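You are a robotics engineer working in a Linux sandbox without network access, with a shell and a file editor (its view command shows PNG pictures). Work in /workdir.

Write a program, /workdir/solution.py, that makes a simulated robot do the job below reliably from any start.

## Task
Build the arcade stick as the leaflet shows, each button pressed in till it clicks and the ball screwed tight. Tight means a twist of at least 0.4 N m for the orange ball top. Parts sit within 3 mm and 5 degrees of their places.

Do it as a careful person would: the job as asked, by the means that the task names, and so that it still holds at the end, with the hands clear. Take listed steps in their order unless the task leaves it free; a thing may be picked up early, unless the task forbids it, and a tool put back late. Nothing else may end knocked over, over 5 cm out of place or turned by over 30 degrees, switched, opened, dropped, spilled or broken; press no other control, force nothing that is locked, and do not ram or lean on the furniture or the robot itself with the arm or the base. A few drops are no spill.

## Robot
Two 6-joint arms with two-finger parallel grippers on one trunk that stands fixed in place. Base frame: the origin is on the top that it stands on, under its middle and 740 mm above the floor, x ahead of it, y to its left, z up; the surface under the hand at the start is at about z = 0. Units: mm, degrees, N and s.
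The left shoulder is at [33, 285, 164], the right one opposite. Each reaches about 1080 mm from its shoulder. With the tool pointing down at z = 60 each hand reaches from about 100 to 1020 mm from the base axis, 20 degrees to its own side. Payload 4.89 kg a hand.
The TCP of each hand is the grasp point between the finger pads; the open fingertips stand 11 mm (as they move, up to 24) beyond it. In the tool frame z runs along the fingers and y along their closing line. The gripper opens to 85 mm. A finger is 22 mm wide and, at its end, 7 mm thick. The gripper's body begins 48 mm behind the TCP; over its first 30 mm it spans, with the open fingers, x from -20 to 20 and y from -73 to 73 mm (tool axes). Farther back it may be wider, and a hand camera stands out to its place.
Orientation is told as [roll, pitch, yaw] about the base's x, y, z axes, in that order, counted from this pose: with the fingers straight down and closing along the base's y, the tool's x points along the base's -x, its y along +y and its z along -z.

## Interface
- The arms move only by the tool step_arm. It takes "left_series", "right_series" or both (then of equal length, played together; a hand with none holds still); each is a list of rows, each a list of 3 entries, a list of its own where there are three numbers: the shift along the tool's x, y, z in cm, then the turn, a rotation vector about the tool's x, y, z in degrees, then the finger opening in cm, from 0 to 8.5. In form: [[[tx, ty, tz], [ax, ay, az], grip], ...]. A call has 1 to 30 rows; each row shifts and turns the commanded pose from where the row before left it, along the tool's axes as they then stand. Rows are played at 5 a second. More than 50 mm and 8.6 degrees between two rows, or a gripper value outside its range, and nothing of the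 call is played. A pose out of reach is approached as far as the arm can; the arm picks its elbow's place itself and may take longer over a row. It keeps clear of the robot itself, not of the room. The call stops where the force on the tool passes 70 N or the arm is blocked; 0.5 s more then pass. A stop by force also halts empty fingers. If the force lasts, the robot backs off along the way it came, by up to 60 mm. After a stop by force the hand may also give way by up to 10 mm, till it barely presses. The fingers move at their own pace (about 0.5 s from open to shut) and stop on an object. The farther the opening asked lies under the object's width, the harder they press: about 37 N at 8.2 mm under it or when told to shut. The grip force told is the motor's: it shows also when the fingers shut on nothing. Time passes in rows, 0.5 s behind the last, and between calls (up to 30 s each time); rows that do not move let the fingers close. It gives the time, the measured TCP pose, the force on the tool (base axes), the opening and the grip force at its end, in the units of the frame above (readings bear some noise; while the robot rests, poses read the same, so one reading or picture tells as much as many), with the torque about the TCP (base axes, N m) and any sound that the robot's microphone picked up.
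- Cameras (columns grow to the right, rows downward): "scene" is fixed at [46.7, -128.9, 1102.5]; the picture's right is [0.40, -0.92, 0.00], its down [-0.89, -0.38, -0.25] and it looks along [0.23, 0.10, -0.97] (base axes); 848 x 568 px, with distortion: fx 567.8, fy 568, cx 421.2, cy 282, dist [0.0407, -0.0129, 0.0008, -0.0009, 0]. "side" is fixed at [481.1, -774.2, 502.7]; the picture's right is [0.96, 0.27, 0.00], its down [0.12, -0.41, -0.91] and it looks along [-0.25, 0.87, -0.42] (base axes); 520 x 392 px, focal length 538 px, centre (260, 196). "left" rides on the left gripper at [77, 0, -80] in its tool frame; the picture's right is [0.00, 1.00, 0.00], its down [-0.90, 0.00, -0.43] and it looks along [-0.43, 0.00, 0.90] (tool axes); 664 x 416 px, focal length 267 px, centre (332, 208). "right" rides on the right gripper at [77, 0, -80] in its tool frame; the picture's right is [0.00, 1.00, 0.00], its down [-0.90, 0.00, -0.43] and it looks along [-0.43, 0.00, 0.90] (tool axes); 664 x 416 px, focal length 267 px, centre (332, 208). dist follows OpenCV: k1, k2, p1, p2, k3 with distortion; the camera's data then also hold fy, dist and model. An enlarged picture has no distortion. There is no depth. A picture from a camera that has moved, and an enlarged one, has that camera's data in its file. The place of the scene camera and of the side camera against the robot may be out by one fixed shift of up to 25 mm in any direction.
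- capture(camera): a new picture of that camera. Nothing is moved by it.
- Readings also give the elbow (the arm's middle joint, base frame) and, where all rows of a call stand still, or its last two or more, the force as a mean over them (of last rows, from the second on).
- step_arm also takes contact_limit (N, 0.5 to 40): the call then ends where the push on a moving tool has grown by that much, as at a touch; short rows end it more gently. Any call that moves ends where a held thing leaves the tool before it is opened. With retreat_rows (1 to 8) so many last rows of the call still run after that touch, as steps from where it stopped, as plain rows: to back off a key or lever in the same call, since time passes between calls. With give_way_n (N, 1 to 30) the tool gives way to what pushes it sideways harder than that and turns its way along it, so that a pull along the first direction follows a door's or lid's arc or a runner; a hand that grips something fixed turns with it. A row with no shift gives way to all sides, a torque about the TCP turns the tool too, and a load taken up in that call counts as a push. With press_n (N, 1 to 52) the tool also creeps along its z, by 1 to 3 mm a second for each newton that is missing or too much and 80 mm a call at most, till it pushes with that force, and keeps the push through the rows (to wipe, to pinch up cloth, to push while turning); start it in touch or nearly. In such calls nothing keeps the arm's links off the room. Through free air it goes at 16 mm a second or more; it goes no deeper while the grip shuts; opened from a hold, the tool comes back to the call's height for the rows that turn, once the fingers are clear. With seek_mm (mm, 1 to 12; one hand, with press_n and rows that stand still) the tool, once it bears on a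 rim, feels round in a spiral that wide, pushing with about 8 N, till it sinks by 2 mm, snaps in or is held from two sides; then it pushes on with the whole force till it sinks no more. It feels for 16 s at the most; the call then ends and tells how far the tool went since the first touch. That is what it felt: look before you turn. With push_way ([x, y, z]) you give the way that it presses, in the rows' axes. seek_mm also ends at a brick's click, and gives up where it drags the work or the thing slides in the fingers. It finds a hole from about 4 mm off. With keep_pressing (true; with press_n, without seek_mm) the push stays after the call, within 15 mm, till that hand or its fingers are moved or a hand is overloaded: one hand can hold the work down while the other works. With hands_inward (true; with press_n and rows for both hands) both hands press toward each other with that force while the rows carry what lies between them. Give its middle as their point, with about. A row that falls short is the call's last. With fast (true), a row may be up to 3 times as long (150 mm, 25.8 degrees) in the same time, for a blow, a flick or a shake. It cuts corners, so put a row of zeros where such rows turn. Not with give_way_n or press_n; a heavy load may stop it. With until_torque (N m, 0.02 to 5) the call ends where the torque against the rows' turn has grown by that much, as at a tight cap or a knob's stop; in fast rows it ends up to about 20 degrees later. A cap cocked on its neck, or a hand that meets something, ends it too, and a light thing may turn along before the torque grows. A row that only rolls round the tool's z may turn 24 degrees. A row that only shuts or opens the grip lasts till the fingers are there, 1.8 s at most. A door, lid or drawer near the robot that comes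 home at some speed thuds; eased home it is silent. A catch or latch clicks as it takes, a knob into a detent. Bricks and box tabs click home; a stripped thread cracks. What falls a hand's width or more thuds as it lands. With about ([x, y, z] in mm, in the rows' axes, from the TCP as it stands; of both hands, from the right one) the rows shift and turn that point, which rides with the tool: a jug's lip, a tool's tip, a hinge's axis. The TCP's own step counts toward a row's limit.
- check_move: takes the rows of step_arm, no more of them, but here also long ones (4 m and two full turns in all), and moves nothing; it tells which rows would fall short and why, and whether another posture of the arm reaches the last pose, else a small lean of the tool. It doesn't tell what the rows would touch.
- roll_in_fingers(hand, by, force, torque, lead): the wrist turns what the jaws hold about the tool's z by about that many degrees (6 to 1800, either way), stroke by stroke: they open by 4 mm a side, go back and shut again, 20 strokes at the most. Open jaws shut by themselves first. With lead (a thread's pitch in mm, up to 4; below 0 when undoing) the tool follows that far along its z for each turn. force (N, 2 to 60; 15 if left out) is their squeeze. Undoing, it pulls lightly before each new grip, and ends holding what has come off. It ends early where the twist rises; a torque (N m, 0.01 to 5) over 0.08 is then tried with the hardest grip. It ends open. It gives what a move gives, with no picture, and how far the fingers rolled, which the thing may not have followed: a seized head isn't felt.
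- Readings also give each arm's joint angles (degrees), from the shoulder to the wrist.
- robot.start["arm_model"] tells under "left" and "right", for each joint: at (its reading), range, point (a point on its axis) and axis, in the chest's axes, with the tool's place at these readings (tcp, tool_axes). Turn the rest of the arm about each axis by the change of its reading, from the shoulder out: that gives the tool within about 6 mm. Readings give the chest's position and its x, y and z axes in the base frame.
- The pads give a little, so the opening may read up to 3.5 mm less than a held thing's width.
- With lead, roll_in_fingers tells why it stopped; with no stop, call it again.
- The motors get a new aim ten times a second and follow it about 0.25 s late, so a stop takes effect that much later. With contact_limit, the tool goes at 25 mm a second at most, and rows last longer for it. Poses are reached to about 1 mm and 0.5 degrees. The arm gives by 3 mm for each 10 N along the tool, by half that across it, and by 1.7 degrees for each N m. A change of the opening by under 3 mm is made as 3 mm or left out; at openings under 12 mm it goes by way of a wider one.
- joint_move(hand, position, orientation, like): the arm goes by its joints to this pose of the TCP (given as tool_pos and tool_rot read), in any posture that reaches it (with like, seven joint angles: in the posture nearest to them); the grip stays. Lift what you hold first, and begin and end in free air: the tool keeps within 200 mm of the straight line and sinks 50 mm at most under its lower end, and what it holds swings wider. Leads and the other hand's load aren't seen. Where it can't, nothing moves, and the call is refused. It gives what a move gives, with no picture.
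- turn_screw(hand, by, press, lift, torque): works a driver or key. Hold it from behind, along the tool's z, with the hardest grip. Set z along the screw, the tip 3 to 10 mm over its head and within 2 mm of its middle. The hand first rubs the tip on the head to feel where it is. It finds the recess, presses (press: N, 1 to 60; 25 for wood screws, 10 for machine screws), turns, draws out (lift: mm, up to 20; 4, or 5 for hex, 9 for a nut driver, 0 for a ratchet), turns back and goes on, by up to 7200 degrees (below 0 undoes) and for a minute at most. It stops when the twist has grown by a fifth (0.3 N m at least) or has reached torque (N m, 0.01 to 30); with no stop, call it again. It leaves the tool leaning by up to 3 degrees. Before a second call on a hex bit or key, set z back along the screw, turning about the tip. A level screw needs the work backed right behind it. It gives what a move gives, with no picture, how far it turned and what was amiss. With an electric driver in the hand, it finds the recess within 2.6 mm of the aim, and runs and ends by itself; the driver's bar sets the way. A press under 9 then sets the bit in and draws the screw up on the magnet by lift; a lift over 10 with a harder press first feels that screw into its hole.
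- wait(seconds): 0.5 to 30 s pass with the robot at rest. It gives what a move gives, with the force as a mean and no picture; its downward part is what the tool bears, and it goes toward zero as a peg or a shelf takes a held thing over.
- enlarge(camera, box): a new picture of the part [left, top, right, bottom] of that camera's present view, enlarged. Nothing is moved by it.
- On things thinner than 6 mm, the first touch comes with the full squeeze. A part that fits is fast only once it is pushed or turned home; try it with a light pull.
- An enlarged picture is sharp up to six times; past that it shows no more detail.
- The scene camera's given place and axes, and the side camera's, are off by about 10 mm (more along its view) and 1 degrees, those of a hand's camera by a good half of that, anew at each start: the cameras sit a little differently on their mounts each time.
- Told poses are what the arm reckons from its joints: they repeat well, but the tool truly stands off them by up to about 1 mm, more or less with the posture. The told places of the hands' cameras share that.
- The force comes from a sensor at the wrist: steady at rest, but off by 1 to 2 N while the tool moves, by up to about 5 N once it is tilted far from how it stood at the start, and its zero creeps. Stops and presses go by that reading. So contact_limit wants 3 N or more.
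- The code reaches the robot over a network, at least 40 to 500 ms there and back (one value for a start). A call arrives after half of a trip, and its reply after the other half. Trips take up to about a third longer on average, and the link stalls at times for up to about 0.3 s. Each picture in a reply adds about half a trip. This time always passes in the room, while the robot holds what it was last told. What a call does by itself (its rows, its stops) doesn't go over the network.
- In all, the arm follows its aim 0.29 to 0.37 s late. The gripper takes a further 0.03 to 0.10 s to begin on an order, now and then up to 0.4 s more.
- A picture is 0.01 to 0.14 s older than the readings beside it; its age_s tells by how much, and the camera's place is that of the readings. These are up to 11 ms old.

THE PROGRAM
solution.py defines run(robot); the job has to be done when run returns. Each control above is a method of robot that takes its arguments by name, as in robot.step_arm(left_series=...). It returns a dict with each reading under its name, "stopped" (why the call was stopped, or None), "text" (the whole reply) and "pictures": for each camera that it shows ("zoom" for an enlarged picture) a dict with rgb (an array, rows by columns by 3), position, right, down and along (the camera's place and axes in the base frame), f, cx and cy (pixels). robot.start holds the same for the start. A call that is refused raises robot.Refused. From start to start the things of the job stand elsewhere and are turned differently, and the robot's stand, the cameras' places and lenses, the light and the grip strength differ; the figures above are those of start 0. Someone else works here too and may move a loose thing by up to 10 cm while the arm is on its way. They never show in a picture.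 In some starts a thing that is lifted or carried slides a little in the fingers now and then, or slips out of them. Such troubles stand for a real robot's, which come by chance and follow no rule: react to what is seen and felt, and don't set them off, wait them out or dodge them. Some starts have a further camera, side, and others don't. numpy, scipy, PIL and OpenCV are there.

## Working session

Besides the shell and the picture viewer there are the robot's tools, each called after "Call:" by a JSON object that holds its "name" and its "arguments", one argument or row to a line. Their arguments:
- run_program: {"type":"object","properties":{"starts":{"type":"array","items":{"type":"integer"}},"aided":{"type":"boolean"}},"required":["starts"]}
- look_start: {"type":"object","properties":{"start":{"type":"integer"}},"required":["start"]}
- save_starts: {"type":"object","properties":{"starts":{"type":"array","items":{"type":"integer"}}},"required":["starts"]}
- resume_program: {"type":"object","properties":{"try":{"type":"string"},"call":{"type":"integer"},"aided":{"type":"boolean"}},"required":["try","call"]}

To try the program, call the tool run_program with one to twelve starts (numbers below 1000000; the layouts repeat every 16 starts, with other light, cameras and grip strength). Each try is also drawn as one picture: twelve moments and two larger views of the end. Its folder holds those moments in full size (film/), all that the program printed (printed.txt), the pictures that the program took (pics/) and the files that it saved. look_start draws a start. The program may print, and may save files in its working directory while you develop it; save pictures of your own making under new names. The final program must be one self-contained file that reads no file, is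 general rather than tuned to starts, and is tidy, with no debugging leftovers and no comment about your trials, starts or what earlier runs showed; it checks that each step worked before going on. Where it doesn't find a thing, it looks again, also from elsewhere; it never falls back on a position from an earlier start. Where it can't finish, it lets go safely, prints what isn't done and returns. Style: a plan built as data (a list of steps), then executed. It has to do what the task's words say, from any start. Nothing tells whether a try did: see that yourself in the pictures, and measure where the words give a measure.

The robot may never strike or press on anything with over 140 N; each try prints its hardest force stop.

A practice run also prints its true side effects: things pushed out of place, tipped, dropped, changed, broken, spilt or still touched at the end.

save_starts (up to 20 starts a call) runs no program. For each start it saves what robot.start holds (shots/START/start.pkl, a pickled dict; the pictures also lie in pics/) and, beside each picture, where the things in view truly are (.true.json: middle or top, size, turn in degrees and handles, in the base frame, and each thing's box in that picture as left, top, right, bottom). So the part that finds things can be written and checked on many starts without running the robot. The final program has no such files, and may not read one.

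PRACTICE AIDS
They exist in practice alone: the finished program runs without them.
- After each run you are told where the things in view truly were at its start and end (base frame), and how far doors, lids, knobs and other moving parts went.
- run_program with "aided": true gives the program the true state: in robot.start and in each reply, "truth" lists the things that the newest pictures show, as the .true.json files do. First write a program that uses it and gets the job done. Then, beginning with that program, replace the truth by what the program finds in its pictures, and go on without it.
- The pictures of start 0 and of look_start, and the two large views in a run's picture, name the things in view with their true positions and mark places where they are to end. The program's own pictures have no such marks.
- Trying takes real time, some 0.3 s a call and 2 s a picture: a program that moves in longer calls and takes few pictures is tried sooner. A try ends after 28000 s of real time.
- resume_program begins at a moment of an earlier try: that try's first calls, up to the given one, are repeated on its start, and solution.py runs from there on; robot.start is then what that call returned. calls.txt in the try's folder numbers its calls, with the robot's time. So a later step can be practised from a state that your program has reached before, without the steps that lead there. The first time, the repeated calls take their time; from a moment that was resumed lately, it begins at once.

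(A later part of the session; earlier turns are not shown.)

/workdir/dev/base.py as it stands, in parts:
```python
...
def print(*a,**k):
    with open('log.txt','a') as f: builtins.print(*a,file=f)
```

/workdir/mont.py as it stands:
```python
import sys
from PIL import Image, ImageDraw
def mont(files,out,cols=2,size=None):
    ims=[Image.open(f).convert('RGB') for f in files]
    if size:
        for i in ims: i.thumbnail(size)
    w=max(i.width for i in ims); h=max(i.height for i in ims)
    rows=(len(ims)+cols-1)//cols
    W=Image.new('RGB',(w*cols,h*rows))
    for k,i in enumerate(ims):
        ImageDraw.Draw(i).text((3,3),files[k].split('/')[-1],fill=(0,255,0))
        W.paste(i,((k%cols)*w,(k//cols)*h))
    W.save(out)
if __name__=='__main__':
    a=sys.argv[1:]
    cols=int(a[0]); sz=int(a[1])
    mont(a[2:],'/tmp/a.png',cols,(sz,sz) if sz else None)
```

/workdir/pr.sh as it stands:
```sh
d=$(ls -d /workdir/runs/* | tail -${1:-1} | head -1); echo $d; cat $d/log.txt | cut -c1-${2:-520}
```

View /tmp/a.png

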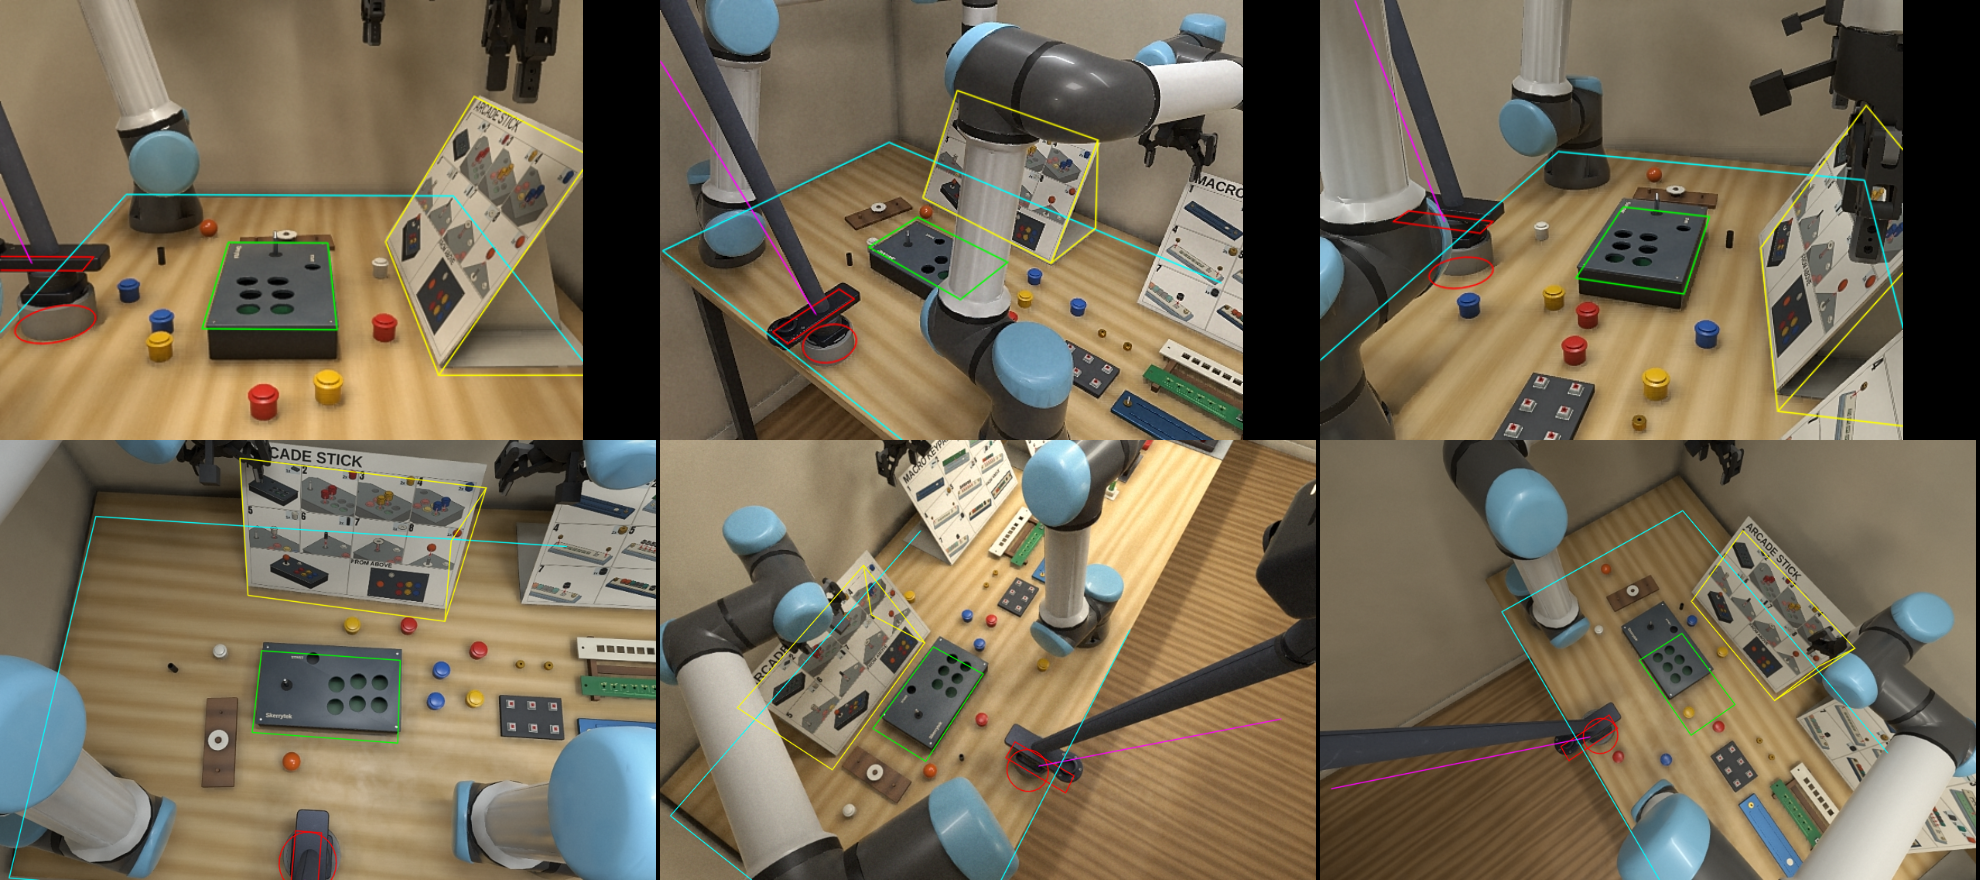

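```bash
cd /workdir; cat > /tmp/bp.py <<'E'
import pickle,numpy as np,cv2
def bp(s,u,v,z,c='scene'):
    P=pickle.load(open(f'shots/{s}/start.pkl','rb'))['pictures'][c]
    x,y=(u-P['cx'])/P['f'],(v-P['cy'])/P['f']
    if 'dist' in P:
        x,y=cv2.undistortPoints(np.array([[[u,v]]],float),np.array([[P['f'],0,P['cx']],[0,P['fy'],P['cy']],[0,0,1]]),P['dist'])[0,0]
    d=P['along']+x*P['right']+y*P['down']
    return np.round(P['position']+d*(z-P['position'][2])/d[2])
print(4,bp(4,270,500,-740),bp(4,270,565,-740),'table',bp(4,168,300,0),bp(4,173,135,0))
print(9,bp(9,1137-848,440,-740),bp(9,1125-848,560,-740),'table',bp(9,1012-848,441,0),bp(9,1072-848,150,0))
print(1,bp(1,1100-848,520,-740),'table',bp(1,969-848,300,0),bp(1,970-848,95,0))
print(0,bp(0,170,400,-740),bp(0,92,565,-740),'table',bp(0,38,335,0),bp(0,230,14,0))
print(15,bp(15,1120-848,885-568,-740),bp(15,850-848,945-568,-740),'table',bp(15,1452-848,660-568,0))
print(2,bp(2,240,1040-568,-740),'table',bp(2,103,1030-568,0),bp(2,203,675-568,0))
print(12,bp(12,265,290,-740),bp(12,5,440,-740),'table',bp(12,214,182,0),bp(12,463,45,0))
E
python3 /tmp/bp.py; python3 mont.py 3 600 runs/003_start2/film/{02,05,10}*.png
```

```text
4 [-203.  557. -740.] [-401.  560. -740.] table [346. 556.   0.] [761. 554.   0.]
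9 [ -50.  536. -740.] [-435.  538. -740.] table [-46. 538.   0.] [784. 554.   0.]
1 [-308.  523. -740.] table [291. 519.   0.] [730. 516.   0.]
0 [-186.  632. -740.] [-682.  601. -740.] table [-83. 618.   0.] [707. 625.   0.]
15 [-197.  594. -740.] [-1024.   614.  -740.] table [753. 598.   0.]
2 [ -89.  587. -740.] table [-70. 537.   0.] [724. 535.   0.]
12 [-188.  657. -740.] [-1253.   666.  -740.] table [-56. 665.   0.] [763. 674.   0.]
```

View /tmp/a.png

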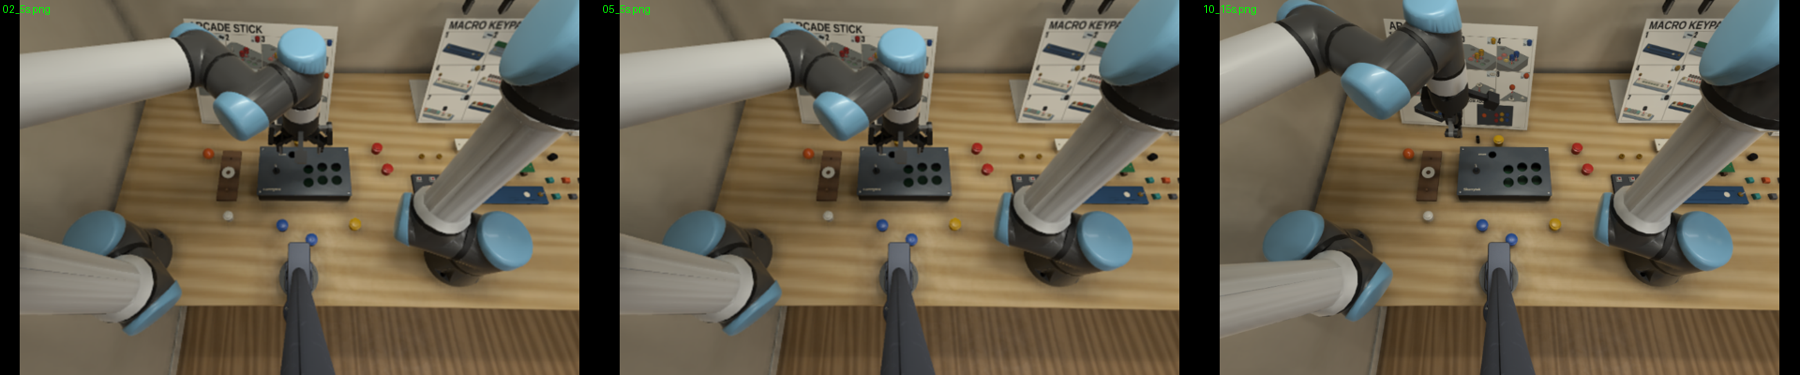

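```bash
mkdir -p /workdir/src; cd /workdir
cat > src/10_geometry.py <<'E'
# ---------------------------------------------------------------- geometry
# A pose is [x, y, z, yaw, pitch, roll] of a tool, in mm and degrees.

UP = np.array([0.0, 0.0, 1.0])
FINGERS_DOWN = np.diag([-1.0, 1.0, -1.0])


class Trouble(Exception):
    """A step went wrong in a way that another attempt may mend."""


def unit(v):
    v = np.asarray(v, float)
    return v / np.maximum(np.linalg.norm(v, axis=-1, keepdims=True), 1e-9)


def wrap(angle):
    return (angle + 180.0) % 360.0 - 180.0


def heading(yaw):
    return np.array([np.cos(np.radians(yaw)), np.sin(np.radians(yaw)), 0.0])


def angle_between(a, b):
    return float(np.degrees(np.arccos(np.clip(unit(a) @ unit(b), -1, 1))))


def turned(rotvec):
    return Rotation.from_rotvec(rotvec, degrees=True).as_matrix()


def axes_of(pose):
    """The tool's axes as the columns of a matrix, for one pose or many."""
    angles = np.asarray(pose, float)[..., 3:]
    return Rotation.from_euler("ZYX", angles, degrees=True).as_matrix() @ FINGERS_DOWN


def pose_with(point, in_tool, yaw, pitch=0.0):
    """The pose that brings a point of the tool frame to a point of the room."""
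    pose = np.array([0.0, 0.0, 0.0, yaw, pitch, 0.0])
    pose[:3] = np.asarray(point, float) - axes_of(pose) @ in_tool
    return pose


def raised(pose, by):
    return pose + [0, 0, by, 0, 0, 0]


def at_height(pose, z):
    return raised(pose, z - pose[2])


def between(a, b, mm, degrees):
    """Poses from a (left out) to b, no more than these steps apart."""
    count = max(np.linalg.norm(b[:3] - a[:3]) / mm, np.abs(b[3:] - a[3:]).sum() / degrees, 1)
    return np.linspace(a, b, int(np.ceil(count)) + 1)[1:]


def along(poses, mm, degrees):
    return np.vstack([between(a, b, mm, degrees) for a, b in zip(poses, poses[1:])])


def box_distance(points, low, high):
    out = np.maximum(np.asarray(low) - points, points - np.asarray(high))
    return np.linalg.norm(np.maximum(out, 0), axis=-1) + np.minimum(out.max(axis=-1), 0)


def rod_distance(points, a, b, radius):
    a, way = np.asarray(a, float), np.subtract(b, a)
    share = np.clip((points - a) @ way / (way @ way), 0, 1)
    return np.linalg.norm(points - a - share[..., None] * way, axis=-1) - radius


@dataclass
class Placed:
    """A frame that stands on the table, turned about the vertical."""
    x: float
    y: float
    yaw: float
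    z: float = 0.0

    def to_room(self, points):
        return np.asarray(points, float) @ turned(UP * self.yaw).T + [self.x, self.y, self.z]

    def to_own(self, points):
        return (np.asarray(points, float) - [self.x, self.y, self.z]) @ turned(UP * self.yaw)


E
cat > src/40_arm.py <<'E'
# ---------------------------------------------------------------- the arms

def tip_reach(opening):
    """How far the fingertips stand beyond the TCP."""
    return np.sqrt(57.15 ** 2 - (opening / 2 - 5.4) ** 2) - 32.9


def hand_balls(opening):
    """Balls (x, y, z, radius in the tool frame) that fill out the gripper and its camera."""
    tip, pad = tip_reach(opening), opening / 2
    finger = [(7.5, pad + 3.5, tip - 3.5, 4), (7.5, pad + 3.5, tip - 11, 4.5), (4, pad + 7, tip - 21, 8),
              (4, pad + 8, tip - 33, 9), (11, pad + 8, tip - 46, 9), (6, pad + 24, tip - 51, 9),
              (4, pad / 2 + 42, -48, 12), (4, 58, -72, 14), (0, 22, -68, 21)]
    body = [(0, 0, -100, 40), (0, 0, -128, 41), (0, 0, -160, 43), (0, 0, -195, 46),
            (82, 0, -92, 28), (52, 0, -112, 15)]
    return np.array([(x * i, y * j, z, r) for x, y, z, r in finger for i in (1, -1) for j in (1, -1)] + body)


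class Arm:
    """One arm: its readings, its shape in any pose, and its plain moves."""

    def __init__(self, robot, hand):
        self.robot, self.hand = robot, hand
        self.side = 1 if hand == "left" else -1
        model = robot.start["arm_model"][hand]
        joints = np.array(model["point"]) + robot.start["chest position"]
        self.base = joints[0]
        self.opening = robot.start[hand + "_opening"]
        self.asked_opening = min(self.opening, 85.0)
        self.load = None
        self.pose = np.zeros(6)
        self.read(robot.start)
        view, tool = robot.start["pictures"][hand], axes_of(self.pose)
        self.lens = view["f"], view["cx"], view["cy"], view["rgb"].shape[1], view["rgb"].shape[0]
        self.told_camera = tool.T @ (view["position"] - self.pose[:3])
        self.mount = np.zeros(6)
        self.wood = None
        self.calibrated = False
        self.park = np.array([self.base[0] + 10, self.base[1] - self.side * 265, 700, -self.side * 30, 0, 0.0])

    def read(self, reply):
        roll, pitch, yaw = reply[self.hand + "_tool_rot"]
        self.pose = self.unwound(np.array([*reply[self.hand + "_tool_pos"], yaw, pitch, roll]))
        self.opening = reply[self.hand + "_opening"]
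        self.force = np.array(reply.get(self.hand + "_mean force") or reply[self.hand + "_wrist_force"])
        self.torque = np.array(reply[self.hand + "_wrist_torque"])
        return reply

    def plane(self, wrist):
        """The angle of the vertical plane in which the arm folds to bring its wrist there."""
        way = wrist[..., :2] - self.base[:2]
        offset = np.arcsin(np.minimum(WRIST_OFFSET / np.linalg.norm(way, axis=-1), 1))
        return np.arctan2(way[..., 1], way[..., 0]) + self.side * offset

    def unwound(self, pose):
        """The same pose, with its yaw as the last joint can reach it."""
        ahead = np.degrees(self.plane(pose[:3] - TOOL_LENGTH * axes_of(pose)[:, 2]))
        return np.array([*pose[:3], ahead + wrap(pose[3] - ahead), *pose[4:]])

    def shape(self, poses, opening, load=None):
        """Balls (x, y, z, radius) of hand, wrist, forearm and upper arm, and which poses are in reach."""
        tool = axes_of(poses)
        wrist = poses[:, :3] - TOOL_LENGTH * tool[:, :, 2]
        plane = self.plane(wrist)
        ahead = np.stack([np.cos(plane), np.sin(plane), 0 * plane], axis=1)
        inward = self.side * np.cross(ahead, UP)
        bend = self.side * np.cross(inward, tool[:, :, 2])
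        knee = wrist - WRIST_LENGTH * unit(bend)
        span = knee - WRIST_OFFSET * inward - self.base
        out, rise = (span * ahead).sum(axis=1), span[:, 2]
        length = np.hypot(out, rise)
        lean = np.arctan2(out, rise) - np.arccos(
            np.clip((UPPER_ARM ** 2 + length ** 2 - FOREARM ** 2) / (2 * UPPER_ARM * length), -1, 1))
        upper = UPPER_ARM * (np.sin(lean)[:, None] * ahead + np.cos(lean)[:, None] * UP)
        twist = np.degrees(np.arctan2((tool[:, :, 1] * bend).sum(axis=1), -(tool[:, :, 0] * bend).sum(axis=1)))
        in_reach = ((length > 140) & (length < UPPER_ARM + FOREARM - 5) & (np.abs(twist) < 168)
                    & (np.abs(poses[:, 3] - np.degrees(plane)) < 200) & (np.linalg.norm(bend, axis=1) > 0.45)
                    & (np.linalg.norm(wrist[:, :2] - self.base[:2], axis=1) > WRIST_OFFSET + 25))

        def chain(a, b, radius, count):
            points = np.linspace(a, b, count, axis=1)
            return np.concatenate([points, np.full((*points.shape[:2], 1), radius)], axis=2)

        own = hand_balls(opening) if load is None else np.vstack([hand_balls(opening), load])
        hand = np.concatenate([poses[:, None, :3] + own[:, :3] @ tool.transpose(0, 2, 1),
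                               np.tile(own[:, 3:], (len(poses), 1, 1))], axis=2)
        base, shoulder = np.tile(self.base, (len(poses), 1)), self.base + 145 * inward
        wrists = [chain(wrist, knee, 62, 2), chain(knee - 60 * inward, knee - 120 * inward, 60, 2)]
        forearm = chain(base + upper, base + span, 50, 9)
        trunk = [chain(base * [1, 1, 0], base, 75, 4), chain(base, shoulder, 68, 3),
                 chain(shoulder, shoulder + upper, 56, 8), chain(shoulder + upper, base + upper, 66, 3)]
        return hand, np.concatenate(wrists, axis=1), forearm, np.concatenate(trunk, axis=1), in_reach

    def rows(self, poses, opening):
        rows, last = [], self.pose
        for pose in poses:
            tool = axes_of(last)
            turn = Rotation.from_matrix(tool.T @ axes_of(pose)).as_rotvec(degrees=True)
            rows.append([(tool.T @ (pose[:3] - last[:3]) / 10).tolist(), turn.tolist(), opening / 10])
            last = pose
        return rows

    def play(self, rows, **options):
        return self.read(self.robot.step_arm(**{self.hand + "_series": rows}, **options))

    def can_reach(self, poses):
        """The robot's own word on whether it can follow these poses and keep clear of itself."""
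        for mm, degrees in ((50, 25), (100, 45), (200, 90)):
            rows = self.rows(along([self.pose, *poses], mm, degrees), self.asked_opening)
            if len(rows) <= MAX_ROWS:
                break
        try:
            return "fall short" not in self.robot.check_move(**{self.hand + "_series": rows})["text"]
        except self.robot.Refused:
            return False

    def move(self, *poses, mm=35, **options):
        """Go through the poses in straight lines; the last reply tells whether something stopped it."""
        rows = self.rows(along([self.pose, *poses], mm, 8), self.asked_opening)
        for first in range(0, len(rows), MAX_ROWS):
            reply = self.play(rows[first:first + MAX_ROWS], **options)
            if reply["stopped"]:
                break
        return reply

    def hold_still(self, rows=1, **options):
        return self.play([[[0, 0, 0], [0, 0, 0], self.asked_opening / 10]] * rows, **options)

    def grip(self, opening):
        self.asked_opening = float(np.clip(opening, 0, 85))
        return self.hold_still()


E
cat > src/00_head.py <<'E'
"""Build the arcade stick as its leaflet shows."""
from dataclasses import dataclass, field, replace

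import cv2
import numpy as np
from scipy import ndimage
from scipy.optimize import least_squares
from scipy.spatial.transform import Rotation

# The robot (mm).
UPPER_ARM, FOREARM, WRIST_OFFSET, WRIST_LENGTH, TOOL_LENGTH = 425.0, 392.0, 127.0, 100.0, 242.0
MAX_ROWS = 30


E
cat > src/45_room.py <<'E'
# ---------------------------------------------------------------- the room

class Room:
    """What is known to stand where, and how far the arms keep from it."""

    def __init__(self):
        self.case = None
        self.leaflets = None
        self.left_wall, self.far_wall = 520.0, 700.0

    def distance(self, points):
        x, y, z = np.moveaxis(points, -1, 0)
        gaps = [self.left_wall - y, self.far_wall - x,
                box_distance(points, (-105, -28, 0), (72, 28, 104)),
                rod_distance(points, (0, 0, 0), (0, 0, 20), 56),
                rod_distance(points, (0, 0, 100), (-150, 0, 780), 26),
                box_distance(points, (-200, -75, 750), (-50, 75, 900))]
        if self.leaflets is None:
            return np.minimum(np.min(gaps, axis=0), z - LEAFLET_HEIGHT)
        for leaflet in self.leaflets:
            back, side, _ = np.moveaxis(leaflet.to_own(points), -1, 0)
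            face = (LEAFLET_LEAN * z - back) / np.hypot(1, LEAFLET_LEAN)
            out = np.stack([np.maximum(face, z - LEAFLET_HEIGHT), np.abs(side) - LEAFLET_WIDTH / 2])
            gaps.append(np.linalg.norm(np.maximum(out, 0), axis=0) + np.minimum(out.max(axis=0), 0))
        own = self.case.to_own(points)
        gaps.append(box_distance(own, (-CASE_X, -CASE_Y, 0), (CASE_X, CASE_Y, PLATE)))
        gaps.append(rod_distance(own, (*LEVER, PLATE), (*LEVER, SHAFT_TOP - 6), 6))
        return np.min(gaps, axis=0)


def ball_gap(a, b):
    """The least gap between two sets of balls, pose by pose."""
    apart = np.linalg.norm(a[:, :, None, :3] - b[:, None, :, :3], axis=-1)
    return (apart - a[:, :, None, 3] - b[:, None, :, 3]).min(axis=(1, 2))


E
cat > build.sh <<'E'
cd /workdir; cat src/*.py "$@" > solution.py; python3 -m py_compile solution.py
E
chmod +x build.sh
cat > /tmp/k.py <<'E'
import pickle,glob,json
exec(open('/workdir/solution.py').read())
class Rb: pass
r=Rb(); r.start=pickle.load(open('/workdir/shots/2/start.pkl','rb'))
np.set_printoptions(precision=1,suppress=True,linewidth=150)
for h in ('left','right'):
    a=Arm(r,h); hand,wr,fo,tr,ok=a.shape(a.pose[None],85)
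    print(a.pose,fo[0,0],r.start[h+'_elbow'],ok,wr[0],np.array(r.start['arm_model'][h]['point'])[4:]+[0,0,164])
    P=along([a.pose,at_height(a.pose,450),a.park],50,20)
    hand,wr,fo,tr,ok=a.shape(P,85)
    print(fo[:,0,1],ok, fo[-1,0],wr[-1], ball_gap(hand,fo), ball_gap(hand,tr))
E
./build.sh; python3 /tmp/k.py
```

```text
[551.2 103.7 321.5   0.    0.    0. ] [133.9 392.9 581.6  50. ] [130.1, 388.2, 581.9] [ True] [[551.2 103.7 563.5  62. ]
 [457.4 138.3 563.5  62. ]
 [478.1 194.6 563.5  60. ]
 [498.9 250.9 563.5  60. ]] [[499.5 256.8 563.6]
 [457.  137.1 563.6]
 [551.3 103.7 463.6]]
[392.8 390.9 387.2 398.  409.  420.1 431.2 442.  452.2 461.3 468.3 471.3 467.2 450. ] [ True  True  True  True  True  True  True  True  True  True  True  True  True  True] [ 42.1 450.  587.6  50. ] [[ 69.8 155.2 942.   62. ]
 [ 18.6 241.1 942.   62. ]
 [ 70.2 271.8 942.   60. ]
 [121.7 302.5 942.   60. ]] [72.3 72.3 72.3 72.3 72.3 72.3 72.3 72.3 72.3 72.3 72.3 72.3 72.3 72.3] [338.9 323.1 305.9 298.7 290.2 280.5 270.  258.7 246.9 235.  223.1 211.7 200.8 190. ]
[ 644.1 -476.7  302.2   -0.     0.     0. ] [ 138.6 -445.5  580.8   50. ] [138.9, -439.0, 580.9] [ True] [[ 644.1 -476.7  544.2   62. ]
 [ 549.  -445.7  544.2   62. ]
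 [ 530.4 -502.8  544.2   60. ]
 [ 511.8 -559.8  544.2   60. ]] [[ 508.6 -564.6  544.2]
 [ 549.4 -444.3  544.2]
 [ 644.  -476.4  444.2]]
[-445.  -446.5 -450.3 -437.6 -426.6 -417.5 -410.8 -406.6 -405.5 -407.9 -414.3 -424.9 -439.8 -457.3 -473.7 -482.4 -476.4 -449.6] [ True  True  True  True  True  True  True  True  True  True  True  True  True  True  True  True  True  True] [  42.1 -449.6  587.6   50. ] [[  69.8 -154.8  942.    62. ]
 [  18.6 -240.7  942.    62. ]
 [  70.2 -271.4  942.    60. ]
 [ 121.7 -302.1  942.    60. ]] [72.3 72.3 72.3 72.3 72.3 72.3 72.3 72.3 72.3 72.3 72.3 72.3 72.3 72.3 72.3 72.3 72.3 72.3] [343.1 325.3 305.6 302.2 297.3 291.1 283.5 274.8 265.1 254.7 243.9 233.1 222.5 211.9 203.2 197.  193.3 190. ]
```

```bash
cd /workdir; python3 - <<'E'
s=open('src/40_arm.py').read()
s=s.replace("np.array([self.base[0] + 10, self.base[1] - self.side * 265, 700, -self.side * 30, 0, 0.0])","np.array([self.base[0] + 60, self.base[1] - self.side * 300, 690, -self.side * 10, 0, 0.0])")
open('src/40_arm.py','w').write(s)
E
cat >> src/00_head.py <<'E'
# The case, in its own frame: x points away from the player, y to the lever's side.
CASE_X, CASE_Y, PLATE, SHAFT_TOP = 80.0, 135.0, 52.0, 91.0
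LEVER = (-4.0, 82.0)

# A leaflet, in its own frame: from the middle of its foot, x points to its back.
LEAFLET_WIDTH, LEAFLET_HEIGHT, LEAFLET_LEAN = 420.0, 268.0, 0.5


E
cat > src/50_mover.py <<'E'
class Mover:
    """Picks poses and routes that keep both arms clear of the room and of each other."""

    MARGIN = 14.0

    def __init__(self, robot, room):
        self.room = room
        self.arms = [Arm(robot, "right"), Arm(robot, "left")]
        self.active = self.arms[0]

    def other(self, arm):
        return self.arms[1 - self.arms.index(arm)]

    def gaps(self, arm, poses, opening=None, load=None, parked=True):
        """The room to spare in each pose; with parked, once the other arm is out of the way."""
        if opening is None:
            opening, load = arm.opening, arm.load
        hand, wrists, forearm, trunk, in_reach = arm.shape(np.atleast_2d(poses), opening, load)
        moving = np.concatenate([hand, wrists, forearm, trunk[:, 7:]], axis=1)
        other = self.other(arm)
        fixed = other.shape((other.park if parked else other.pose)[None], other.opening)
        height = moving[..., 2] - moving[..., 3] + np.where(moving[..., 3] < 20, 12, 0)
        gaps = [(self.room.distance(moving[..., :3]) - moving[..., 3]).min(axis=1), height.min(axis=1),
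                ball_gap(moving, np.concatenate(fixed[:4], axis=1)),
                ball_gap(hand, forearm), ball_gap(np.concatenate([hand, wrists[:, :1]], axis=1), trunk)]
        return np.where(in_reach, np.min(gaps, axis=0), -1000.0)

    def routes(self, arm, goal):
        start = arm.pose
        low = max(start[2], goal[2])
        for z in [low] + [z for z in (150, 220, 330, 420) if z > low]:
            if z < 450:
                yield [at_height(start, z), at_height(goal, z), goal]
        yield [goal]
        for x, y, z in ((330, 0, 200), (330, 0, 360), (330, 100 * arm.side, 600), (380, 0, 480)):
            hub = np.array([x, y, z, (start[3] + goal[3]) / 2, 0, 0])
            for rise in (160, 330):
                yield [at_height(start, max(start[2], rise)), hub, at_height(goal, max(goal[2], rise)), goal]

    def route(self, arm, goal):
        need = min(self.MARGIN, self.gaps(arm, [arm.pose, goal], parked=False).min() - 1)
        for route in self.routes(arm, goal):
            gaps = self.gaps(arm, along([arm.pose, *route], 15, 6), parked=False)
            if gaps.min() >= max(need, -15) and arm.can_reach(route):
                return route
        return None

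    def take_turn(self, arm):
        """Park the other arm, so that this one has the table to itself."""
        other = self.other(arm)
        if np.linalg.norm(other.pose[:3] - other.park[:3]) > 20:
            self.go(other, other.park)
        self.active = arm

    def go(self, arm, goal):
        route = self.route(arm, goal)
        if route is None:
            raise Trouble(f"the {arm.hand} arm has no clear way")
        reply = arm.move(*route)
        if reply["stopped"]:
            raise Trouble(f"the {arm.hand} arm was stopped on its way")


E
cat > dev/hook.py <<'E'

# ======================= dev harness
import builtins, json, pickle, time, traceback
np.set_printoptions(precision=1,suppress=True,linewidth=200)
def log(*a):
    with open('log.txt','a') as f: builtins.print(*a,file=f)
class Spy:
    def __init__(s,r):
        s.r=r; s.start=r.start; s.Refused=r.Refused; s.n=0; s.truth={}; s.tag=''; s.last=dict(r.start); s.npic=0; s.note(r.start)
    def note(s,r):
        if r.get('truth'):
            s.seen=r['truth']
    def __getattr__(s,name):
        def f(**kw):
            r=getattr(s.r,name)(**kw); s.n+=1; s.note(r)
            h='left' if ('left_series' in kw or kw.get('hand')=='left' or kw.get('camera')=='left') else 'right'
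            if r.get('time_s') is not None:
                s.last=r
                extra=[l[:300] for l in r['text'].split('\n') if not l.startswith(('left_','right_','chest','time_s','head','left joints','right joints'))]
                extra=['LIMIT' if 'changed by as much' in l else l for l in extra]
                ser=kw.get(h+'_series')
                log(' ',s.n,h[0],name[:4],len(ser) if ser else '',*[f'{k}={v}' for k,v in kw.items() if 'series' not in k and k!='hand'],'t',r['time_s'],r[h+'_tool_pos'],r[h+'_tool_rot'],'F',r[h+'_wrist_force'],'Tz',r[h+'_wrist_torque'][2],'op',r[h+'_opening'],r[h+'_finger_force'],*extra)
            elif name=='check_move' and 'fall short' in r['text']: log(' ',s.n,r['text'][:260])
            elif r.get('pictures'):
                P=dict(list(r['pictures'].values())[0]); P['rgb']=cv2.imencode('.png',P['rgb'])[1]
                pickle.dump(dict(P=P,tag=s.tag,hand=h,kw=kw,truth=r.get('truth'),pos=s.last[h+'_tool_pos'],rot=s.last[h+'_tool_rot'],opening=s.last[h+'_opening']),open(f'p{s.n:04d}.pkl','wb'))
                log(' ',s.n,'pic',h[0],s.tag)
            return r
        return f
E
cat > dev/aided.py <<'E'
HOLES={'red':[(2,-12),(-41,-12)],'yellow':[(10,-53),(-33,-53)],'blue':[(10,-94),(-33,-94)]}
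def zoom(R,arm,point,mm,tag):
    R.tag=tag
    T=axes_of(arm.pose); c=arm.pose[:3]+T@arm.told_camera; d=T.T@(np.array(point)-c)
    z=d@[-.43,0,.903]; u=332+266.8*d[1]/z; v=208+266.8*(d@[-.903,0,-.43])/z
    hh=max(35,266.8*mm/z); hw=hh*664/416
    u=np.clip(u,hw,664-hw); v=np.clip(v,hh,416-hh)
    return R.enlarge(camera=arm.hand,box=[int(u-hw),int(v-hh),int(u+hw),int(v+hh)])
def cap(R,arm,tag):
    R.tag=tag; return R.capture(camera=arm.hand)
def th(R,name,near=None):
    c=[t for t in R.seen if name in t['name']]
    if near is not None: c.sort(key=lambda t:np.linalg.norm(np.array(t['centre'][:2])-near[:2]))
    return c[0] if c else None
def settle(arm,goal):
    for i in range(3):
        arm.move(goal)
        if np.linalg.norm(arm.pose[:2]-goal[:2])<0.25: break
def run(robot):
    R=Spy(robot); room=Room(); M=Mover(R,room); right,left=M.arms
    try: body(R,room,M,right,left)
    except Exception: log(traceback.format_exc()); builtins.print('EXC')
def body(R,room,M,right,left):
    things=list(R.seen)
    for a in M.arms: a.move(at_height(a.pose,400))
    M.take_turn(right)
    for y in (-300,-80,140,360):
        M.go(right,pose_with([270,y,390],right.told_camera,90,15)); cap(R,right,'survey')
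        for t in R.seen:
            if not any(t['name']==u['name'] and np.linalg.norm(np.subtract(t['centre'],u['centre']))<20 for u in things): things.append(t)
    room.leaflets=[]
    for t in things:
        if 'leaflet' in t['name']:
            p=np.array(t['centre'])-96*heading(t['yaw']+90); room.leaflets.append(Placed(p[0],p[1],t['yaw']+90))
        if 'stick case' in t['name']: room.case=Placed(*t['centre'][:2],t['yaw']+90)
    room.left_wall=room.case.y+555; room.far_wall=room.case.x+430
    def calib(arm):
        if arm.calibrated: return
        for yaw in (0,-70*arm.side,70*arm.side):
            M.go(arm,arm.unwound(pose_with(room.case.to_room([0,0,0])+[0,0,270]-25*heading(yaw),arm.told_camera,yaw,12))); cap(R,arm,'calib')
        arm.calibrated=True
    calib(right)
    steps=[(c+' arcade',h,33,12,30,PLATE) for c in HOLES for h in HOLES[c]]+[('white',(51.5,36),27,12,30,PLATE),('sleeve',LEVER,12,12,30,91),('washer',LEVER,38,-5,2,91),('ball',LEVER,35,6,33,91)]
    for name,hole,w,tip,H,top in steps:
        log('STEP',name)
        t=[t for t in things if name in t['name']][0]; things.remove(t)
        if t['tilt']>10: log('tilted'); continue
        foot=np.array([*t['centre'][:2],t['foot_top_z'][0]])
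        def plans(foot):
            out=[]
            for arm in M.arms:
                for yaw in range(-180,180,15):
                    g=arm.unwound(np.array([*foot[:2],foot[2]+tip+tip_reach(w),yaw,0,0]))
                    gap=M.gaps(arm,[g,raised(g,25),raised(g,50),at_height(g,150)],w+14).min()
                    out.append((min(gap,25)+5*(arm is M.active)-abs(wrap(yaw))/60,gap,arm,g))
            return sorted(out,key=lambda o:-o[0])
        for sc,gap,arm,g in plans(foot)[:12]:
            M.take_turn(arm); calib(arm)
            arm.grip(w+14)
            rt=M.route(arm,at_height(g,150))
            if rt and arm.can_reach(rt+[g]): break
        else: log('NO GRASP'); continue
        log('gap',gap,arm.hand,g)
        look=pose_with(foot*[1,1,0]+[0,0,240],arm.told_camera,g[3],15)
        if M.gaps(arm,look)[0]>10 and M.route(arm,look) is not None:
            M.go(arm,look); cap(R,arm,'look '+name); zoom(R,arm,foot+[0,0,H/2],40,'lookzoom '+name)
        M.go(arm,at_height(g,150))
        arm.move(raised(g,H-tip+15))
        zoom(R,arm,foot+[0,0,H/2],38,'pregrasp '+name)
        t=th(R,name,foot)
        if t is None or np.linalg.norm(t['centre'][:2]-foot[:2])>2:
            log('MOVED',name,foot,t); continue
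        arm.move(g,mm=10,contact_limit=8)
        arm.grip(w-6)
        arm.move(at_height(g,150))
        inhand=np.array([0,0,tip_reach(w)+tip])
        pt=lambda:arm.pose[:3]+axes_of(arm.pose)@(inhand-[0,0,H/2])
        def rel():
            t=th(R,name,arm.pose)
            log('INHAND',name,t and (axes_of(arm.pose).T@(t['centre']-arm.pose[:3])-inhand+[0,0,H/2],t['tilt']),arm.opening)
            return t
        zoom(R,arm,pt(),30,'lifted '+name); rel()
        best=max(range(-90,91,30),key=lambda y:min(25,M.gaps(arm,arm.unwound(np.array([*room.case.to_room([*hole,0])[:2],150,y,0,0])))[0])-abs(y)/30)
        hov=arm.unwound(pose_with(room.case.to_room([*hole,top+14]),inhand,best))
        try: M.go(arm,at_height(hov,150))
        except Trouble as e: log('TROUBLE',e,hov)
        arm.move(hov)
        cap(R,arm,'hover '+name); c=th(R,'stick case')
        if c and np.hypot(c['centre'][0]-room.case.x,c['centre'][1]-room.case.y)>3: log('MOVED case',c); return
        zoom(R,arm,pt(),30,'hoverzoom '+name); t=rel()
        if arm.opening<w-3:
            log('DROPPED',name); M.go(arm,at_height(hov,330)); cap(R,arm,'dropped '+name); log([t for t in R.seen if name in t['name']]); continue
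        settle(arm,raised(hov,-11))
        end=at_height(hov,PLATE+4+tip_reach(w)) if name not in('sleeve','ball') else raised(hov,-14-(38 if name=='sleeve' else 8))
        r=arm.move(end,mm=5,contact_limit=4)
        if arm.pose[2]>end[2]+2:
            r=arm.hold_still(3,press_n=5,seek_mm=2.5)
        zoom(R,arm,pt(),30,'in '+name); rel()
        if name=='ball':
            for i in range(3):
                r=arm.read(R.roll_in_fingers(hand=arm.hand,by=1080,force=15,torque=0.55,lead=1.0))
                if 'twist' in r['text']: break
            arm.asked_opening=arm.opening
        else: arm.grip(w+7)
        here=arm.pose.copy()
        if 'arcade' in name or 'white' in name:
            arm.move(at_height(here,PLATE+50)); arm.grip(0)
            arm.move(at_height(here,PLATE+28),mm=5,contact_limit=15)
        arm.move(at_height(here,160)); arm.grip(50)
        cap(R,arm,'after '+name); zoom(R,arm,room.case.to_room([*hole,PLATE+(10 if top==PLATE else 30)]),40,'afterzoom '+name)
        t=th(R,name,arm.pose); log('SEATED',name,t and (room.case.to_own(t['centre']),t['tilt']))
E
./build.sh dev/hook.py dev/aided.py
```

```text
(no output)
```

Call:
{"name": "run_program", "arguments": {
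  "starts": [1],
  "aided": true
}}

```text
start 1: the program ran to its end; ended at 4 s after 2 calls; force stops 0; side effects: none; picture: runs/010_start1/film.png
truly, at the start (base frame, mm): lever sleeve middle [178.0, -98.0, 15.0], turned -130.0 degrees; dust washer middle [321.0, 263.0, 23.0], turned -83.0 degrees; small white button middle [363.0, 175.0, 15.0], turned 71.0 degrees; orange ball top middle [438.0, 77.0, 17.0], turned -98.0 degrees; red arcade button middle [157.0, 67.0, 15.0], turned -2.0 degrees; red arcade button middle [203.0, -190.0, 15.0], turned -99.0 degrees; yellow arcade button middle [391.0, -250.0, 15.0], turned -174.0 degrees; yellow arcade button middle [178.0, -342.0, 15.0], turned -36.0 degrees; blue arcade button middle [61.0, -171.0, 15.0], turned -75.0 degrees; blue arcade button middle [273.0, -212.0, 15.0], turned 29.0 degrees; arcade stick leaflet middle [591.0, -57.0, 133.0], turned -87.0 degrees; brass nut middle [375.0, -390.0, 6.0], turned -90.0 degrees; brass nut middle [375.0, -445.0, 6.0], turned -90.0 degrees; keypad leaflet middle [604.0, -610.0, 133.0], turned -90.0 degrees; key switch middle [292.0, -365.0, 13.0], turned -90.0 degrees; key switch middle [292.0, -405.0, 13.0], turned -90.0 degrees
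truly, at the end (base frame, mm): lever sleeve middle [178.0, -98.0, 15.0], turned -130.0 degrees; dust washer middle [321.0, 263.0, 23.0], turned -83.0 degrees; small white button middle [363.0, 175.0, 15.0], turned 71.0 degrees; orange ball top middle [438.0, 77.0, 17.0], turned -98.0 degrees; red arcade button middle [157.0, 67.0, 15.0], turned -2.0 degrees; red arcade button middle [203.0, -190.0, 15.0], turned -99.0 degrees; yellow arcade button middle [391.0, -250.0, 15.0], turned -174.0 degrees; yellow arcade button middle [178.0, -342.0, 15.0], turned -36.0 degrees; blue arcade button middle [61.0, -171.0, 15.0], turned -75.0 degrees; blue arcade button middle [273.0, -212.0, 15.0], turned 29.0 degrees; arcade stick leaflet middle [591.0, -57.0, 133.0], turned -87.0 degrees; brass nut middle [375.0, -390.0, 6.0], turned -90.0 degrees; keypad leaflet middle [604.0, -610.0, 133.0], turned -90.0 degrees; brass nut middle [375.0, -445.0, 6.0], turned -90.0 degrees
EXC
```

```bash
cd /workdir; ./pr.sh 1 230 | grep -v '^  [0-9]* pic' | grep -E -v '^  [0-9]+ [lr] step [0-9]+ t .*[0-9]$' | head -120
```

```text
/workdir/runs/010_start1
Traceback (most recent call last):
  File "solution.py", line 393, in run
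    try: body(R,room,M,right,left)
         ~~~~^^^^^^^^^^^^^^^^^^^^^
  File "solution.py", line 398, in body
    M.take_turn(right)
    ~~~~~~~~~~~^^^^^^^
  File "solution.py", line 332, in take_turn
    self.go(other, other.park)
    ~~~~~~~^^^^^^^^^^^^^^^^^^^
  File "solution.py", line 338, in go
    raise Trouble(f"the {arm.hand} arm has no clear way")
<run_path>.Trouble: the left arm has no clear way
```

```bash
cd /workdir; python3 - <<'E'
s=open('src/45_room.py').read()
s=s.replace("return np.minimum(np.min(gaps, axis=0), z - LEAFLET_HEIGHT)","return np.min(gaps + [np.maximum(z - LEAFLET_HEIGHT, 300 - x), z - SHAFT_TOP], axis=0)")
open('src/45_room.py','w').write(s)
E
cat > dev/fake.py <<'E'
# offline kinematic stand-in, only for checking the planner
import sys,pickle,glob,json,os,copy
src=open('/workdir/solution.py').read()
os.makedirs('/tmp/fk',exist_ok=True); os.chdir('/tmp/fk')
exec(src)
class Fake:
    class Refused(Exception): pass
    def __init__(s,n):
        s.start=pickle.load(open(f'/workdir/shots/{n}/start.pkl','rb')); T={}
        for f in glob.glob(f'/workdir/shots/{n}/pics/*.true.json'):
            for t in json.load(open(f))['things']: T[t['name'],tuple(t['centre'])]=t
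        s.T=list(T.values())
        nut=max((t for t in s.T if 'brass' in t['name']),key=lambda t:t['centre'][1],default=None)
        if not any('stick case' in t['name'] for t in s.T): s.T.append(dict(name='arcade stick case',centre=[nut['centre'][0]-75,nut['centre'][1]+375,46],yaw=-90))
        s.start['truth']=s.T; s.st={k:v for k,v in s.start.items() if k!='pictures'}; s.st['text']=''
    def step_arm(s,**kw):
        for h in('left','right'):
            for t,a,g in kw.get(h+'_series',[]):
                r=s.st[h+'_tool_rot']; T=axes_of([0,0,0,*r[::-1]])
                s.st[h+'_tool_pos']=list(s.st[h+'_tool_pos']+T@np.array(t)*10)
                s.st[h+'_tool_rot']=list(Rotation.from_matrix(T@turned(a)@FINGERS_DOWN).as_euler('ZYX',degrees=True)[::-1]); s.st[h+'_opening']=g*10+(6 if g<3.3 else 0)
        return dict(s.st)
    def check_move(s,**kw): return dict(text='ok')
    def capture(s,**kw): return dict(text='',truth=s.T)
    enlarge=capture
    def roll_in_fingers(s,**kw): return dict(s.st,text='twist')
for n in map(int,sys.argv[1:]):
    open('log.txt','w').close(); t=time.time(); run(Fake(n))
    L=open('log.txt').read().split('\n')
    print(n,round(time.time()-t),' '.join((l.split()[2][0]+str(int(float(l.split()[1])))) if l.startswith('gap') else l if l.startswith(('NO','TROUB','Trouble','Trace','  File')) or 'Error' in l else '' for l in L).split())
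E
./build.sh dev/hook.py dev/aided.py; python3 dev/fake.py 0 1 2 3 4 5 6 7 8 9 10 11 12 13 14 15 | cut -c1-400
```

```text
EXC
0 0 ['Traceback', '(most', 'recent', 'call', 'last):', 'File', '"<string>",', 'line', '393,', 'in', 'run', 'File', '"<string>",', 'line', '400,', 'in', 'body', 'File', '"<string>",', 'line', '338,', 'in', 'go', 'Trouble:', 'the', 'right', 'arm', 'has', 'no', 'clear', 'way']
EXC
1 0 ['Traceback', '(most', 'recent', 'call', 'last):', 'File', '"<string>",', 'line', '393,', 'in', 'run', 'File', '"<string>",', 'line', '400,', 'in', 'body', 'File', '"<string>",', 'line', '338,', 'in', 'go', 'Trouble:', 'the', 'right', 'arm', 'has', 'no', 'clear', 'way']
EXC
2 0 ['Traceback', '(most', 'recent', 'call', 'last):', 'File', '"<string>",', 'line', '393,', 'in', 'run', 'File', '"<string>",', 'line', '400,', 'in', 'body', 'File', '"<string>",', 'line', '338,', 'in', 'go', 'Trouble:', 'the', 'right', 'arm', 'has', 'no', 'clear', 'way']
EXC
3 0 ['Traceback', '(most', 'recent', 'call', 'last):', 'File', '"<string>",', 'line', '393,', 'in', 'run', 'File', '"<string>",', 'line', '400,', 'in', 'body', 'File', '"<string>",', 'line', '338,', 'in', 'go', 'Trouble:', 'the', 'right', 'arm', 'has', 'no', 'clear', 'way']
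EXC
4 0 ['Traceback', '(most', 'recent', 'call', 'last):', 'File', '"<string>",', 'line', '393,', 'in', 'run', 'File', '"<string>",', 'line', '400,', 'in', 'body', 'File', '"<string>",', 'line', '338,', 'in', 'go', 'Trouble:', 'the', 'right', 'arm', 'has', 'no', 'clear', 'way']
EXC
5 0 ['Traceback', '(most', 'recent', 'call', 'last):', 'File', '"<string>",', 'line', '393,', 'in', 'run', 'File', '"<string>",', 'line', '400,', 'in', 'body', 'File', '"<string>",', 'line', '338,', 'in', 'go', 'Trouble:', 'the', 'right', 'arm', 'has', 'no', 'clear', 'way']
EXC
6 0 ['Traceback', '(most', 'recent', 'call', 'last):', 'File', '"<string>",', 'line', '393,', 'in', 'run', 'File', '"<string>",', 'line', '400,', 'in', 'body', 'File', '"<string>",', 'line', '338,', 'in', 'go', 'Trouble:', 'the', 'right', 'arm', 'has', 'no', 'clear', 'way']
EXC
7 0 ['Traceback', '(most', 'recent', 'call', 'last):', 'File', '"<string>",', 'line', '393,', 'in', 'run', 'File', '"<string>",', 'line', '400,', 'in', 'body', 'File', '"<string>",', 'line', '338,', 'in', 'go', 'Trouble:', 'the', 'right', 'arm', 'has', 'no', 'clear', 'way']
EXC
8 0 ['Traceback', '(most', 'recent', 'call', 'last):', 'File', '"<string>",', 'line', '393,', 'in', 'run', 'File', '"<string>",', 'line', '400,', 'in', 'body', 'File', '"<string>",', 'line', '338,', 'in', 'go', 'Trouble:', 'the', 'right', 'arm', 'has', 'no', 'clear', 'way']
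EXC
9 0 ['Traceback', '(most', 'recent', 'call', 'last):', 'File', '"<string>",', 'line', '393,', 'in', 'run', 'File', '"<string>",', 'line', '400,', 'in', 'body', 'File', '"<string>",', 'line', '338,', 'in', 'go', 'Trouble:', 'the', 'right', 'arm', 'has', 'no', 'clear', 'way']
EXC
10 0 ['Traceback', '(most', 'recent', 'call', 'last):', 'File', '"<string>",', 'line', '393,', 'in', 'run', 'File', '"<string>",', 'line', '400,', 'in', 'body', 'File', '"<string>",', 'line', '338,', 'in', 'go', 'Trouble:', 'the', 'right', 'arm', 'has', 'no', 'clear', 'way']
EXC
11 0 ['Traceback', '(most', 'recent', 'call', 'last):', 'File', '"<string>",', 'line', '393,', 'in', 'run', 'File', '"<string>",', 'line', '400,', 'in', 'body', 'File', '"<string>",', 'line', '338,', 'in', 'go', 'Trouble:', 'the', 'right', 'arm', 'has', 'no', 'clear', 'way']
EXC
12 0 ['Traceback', '(most', 'recent', 'call', 'last):', 'File', '"<string>",', 'line', '393,', 'in', 'run', 'File', '"<string>",', 'line', '400,', 'in', 'body', 'File', '"<string>",', 'line', '338,', 'in', 'go', 'Trouble:', 'the', 'right', 'arm', 'has', 'no', 'clear', 'way']
EXC
13 0 ['Traceback', '(most', 'recent', 'call', 'last):', 'File', '"<string>",', 'line', '393,', 'in', 'run', 'File', '"<string>",', 'line', '400,', 'in', 'body', 'File', '"<string>",', 'line', '338,', 'in', 'go', 'Trouble:', 'the', 'right', 'arm', 'has', 'no', 'clear', 'way']
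EXC
14 0 ['Traceback', '(most', 'recent', 'call', 'last):', 'File', '"<string>",', 'line', '393,', 'in', 'run', 'File', '"<string>",', 'line', '400,', 'in', 'body', 'File', '"<string>",', 'line', '338,', 'in', 'go', 'Trouble:', 'the', 'right', 'arm', 'has', 'no', 'clear', 'way']
EXC
15 0 ['Traceback', '(most', 'recent', 'call', 'last):', 'File', '"<string>",', 'line', '393,', 'in', 'run', 'File', '"<string>",', 'line', '398,', 'in', 'body', 'File', '"<string>",', 'line', '332,', 'in', 'take_turn', 'File', '"<string>",', 'line', '338,', 'in', 'go', 'Trouble:', 'the', 'left', 'arm', 'has', 'no', 'clear', 'way']
```

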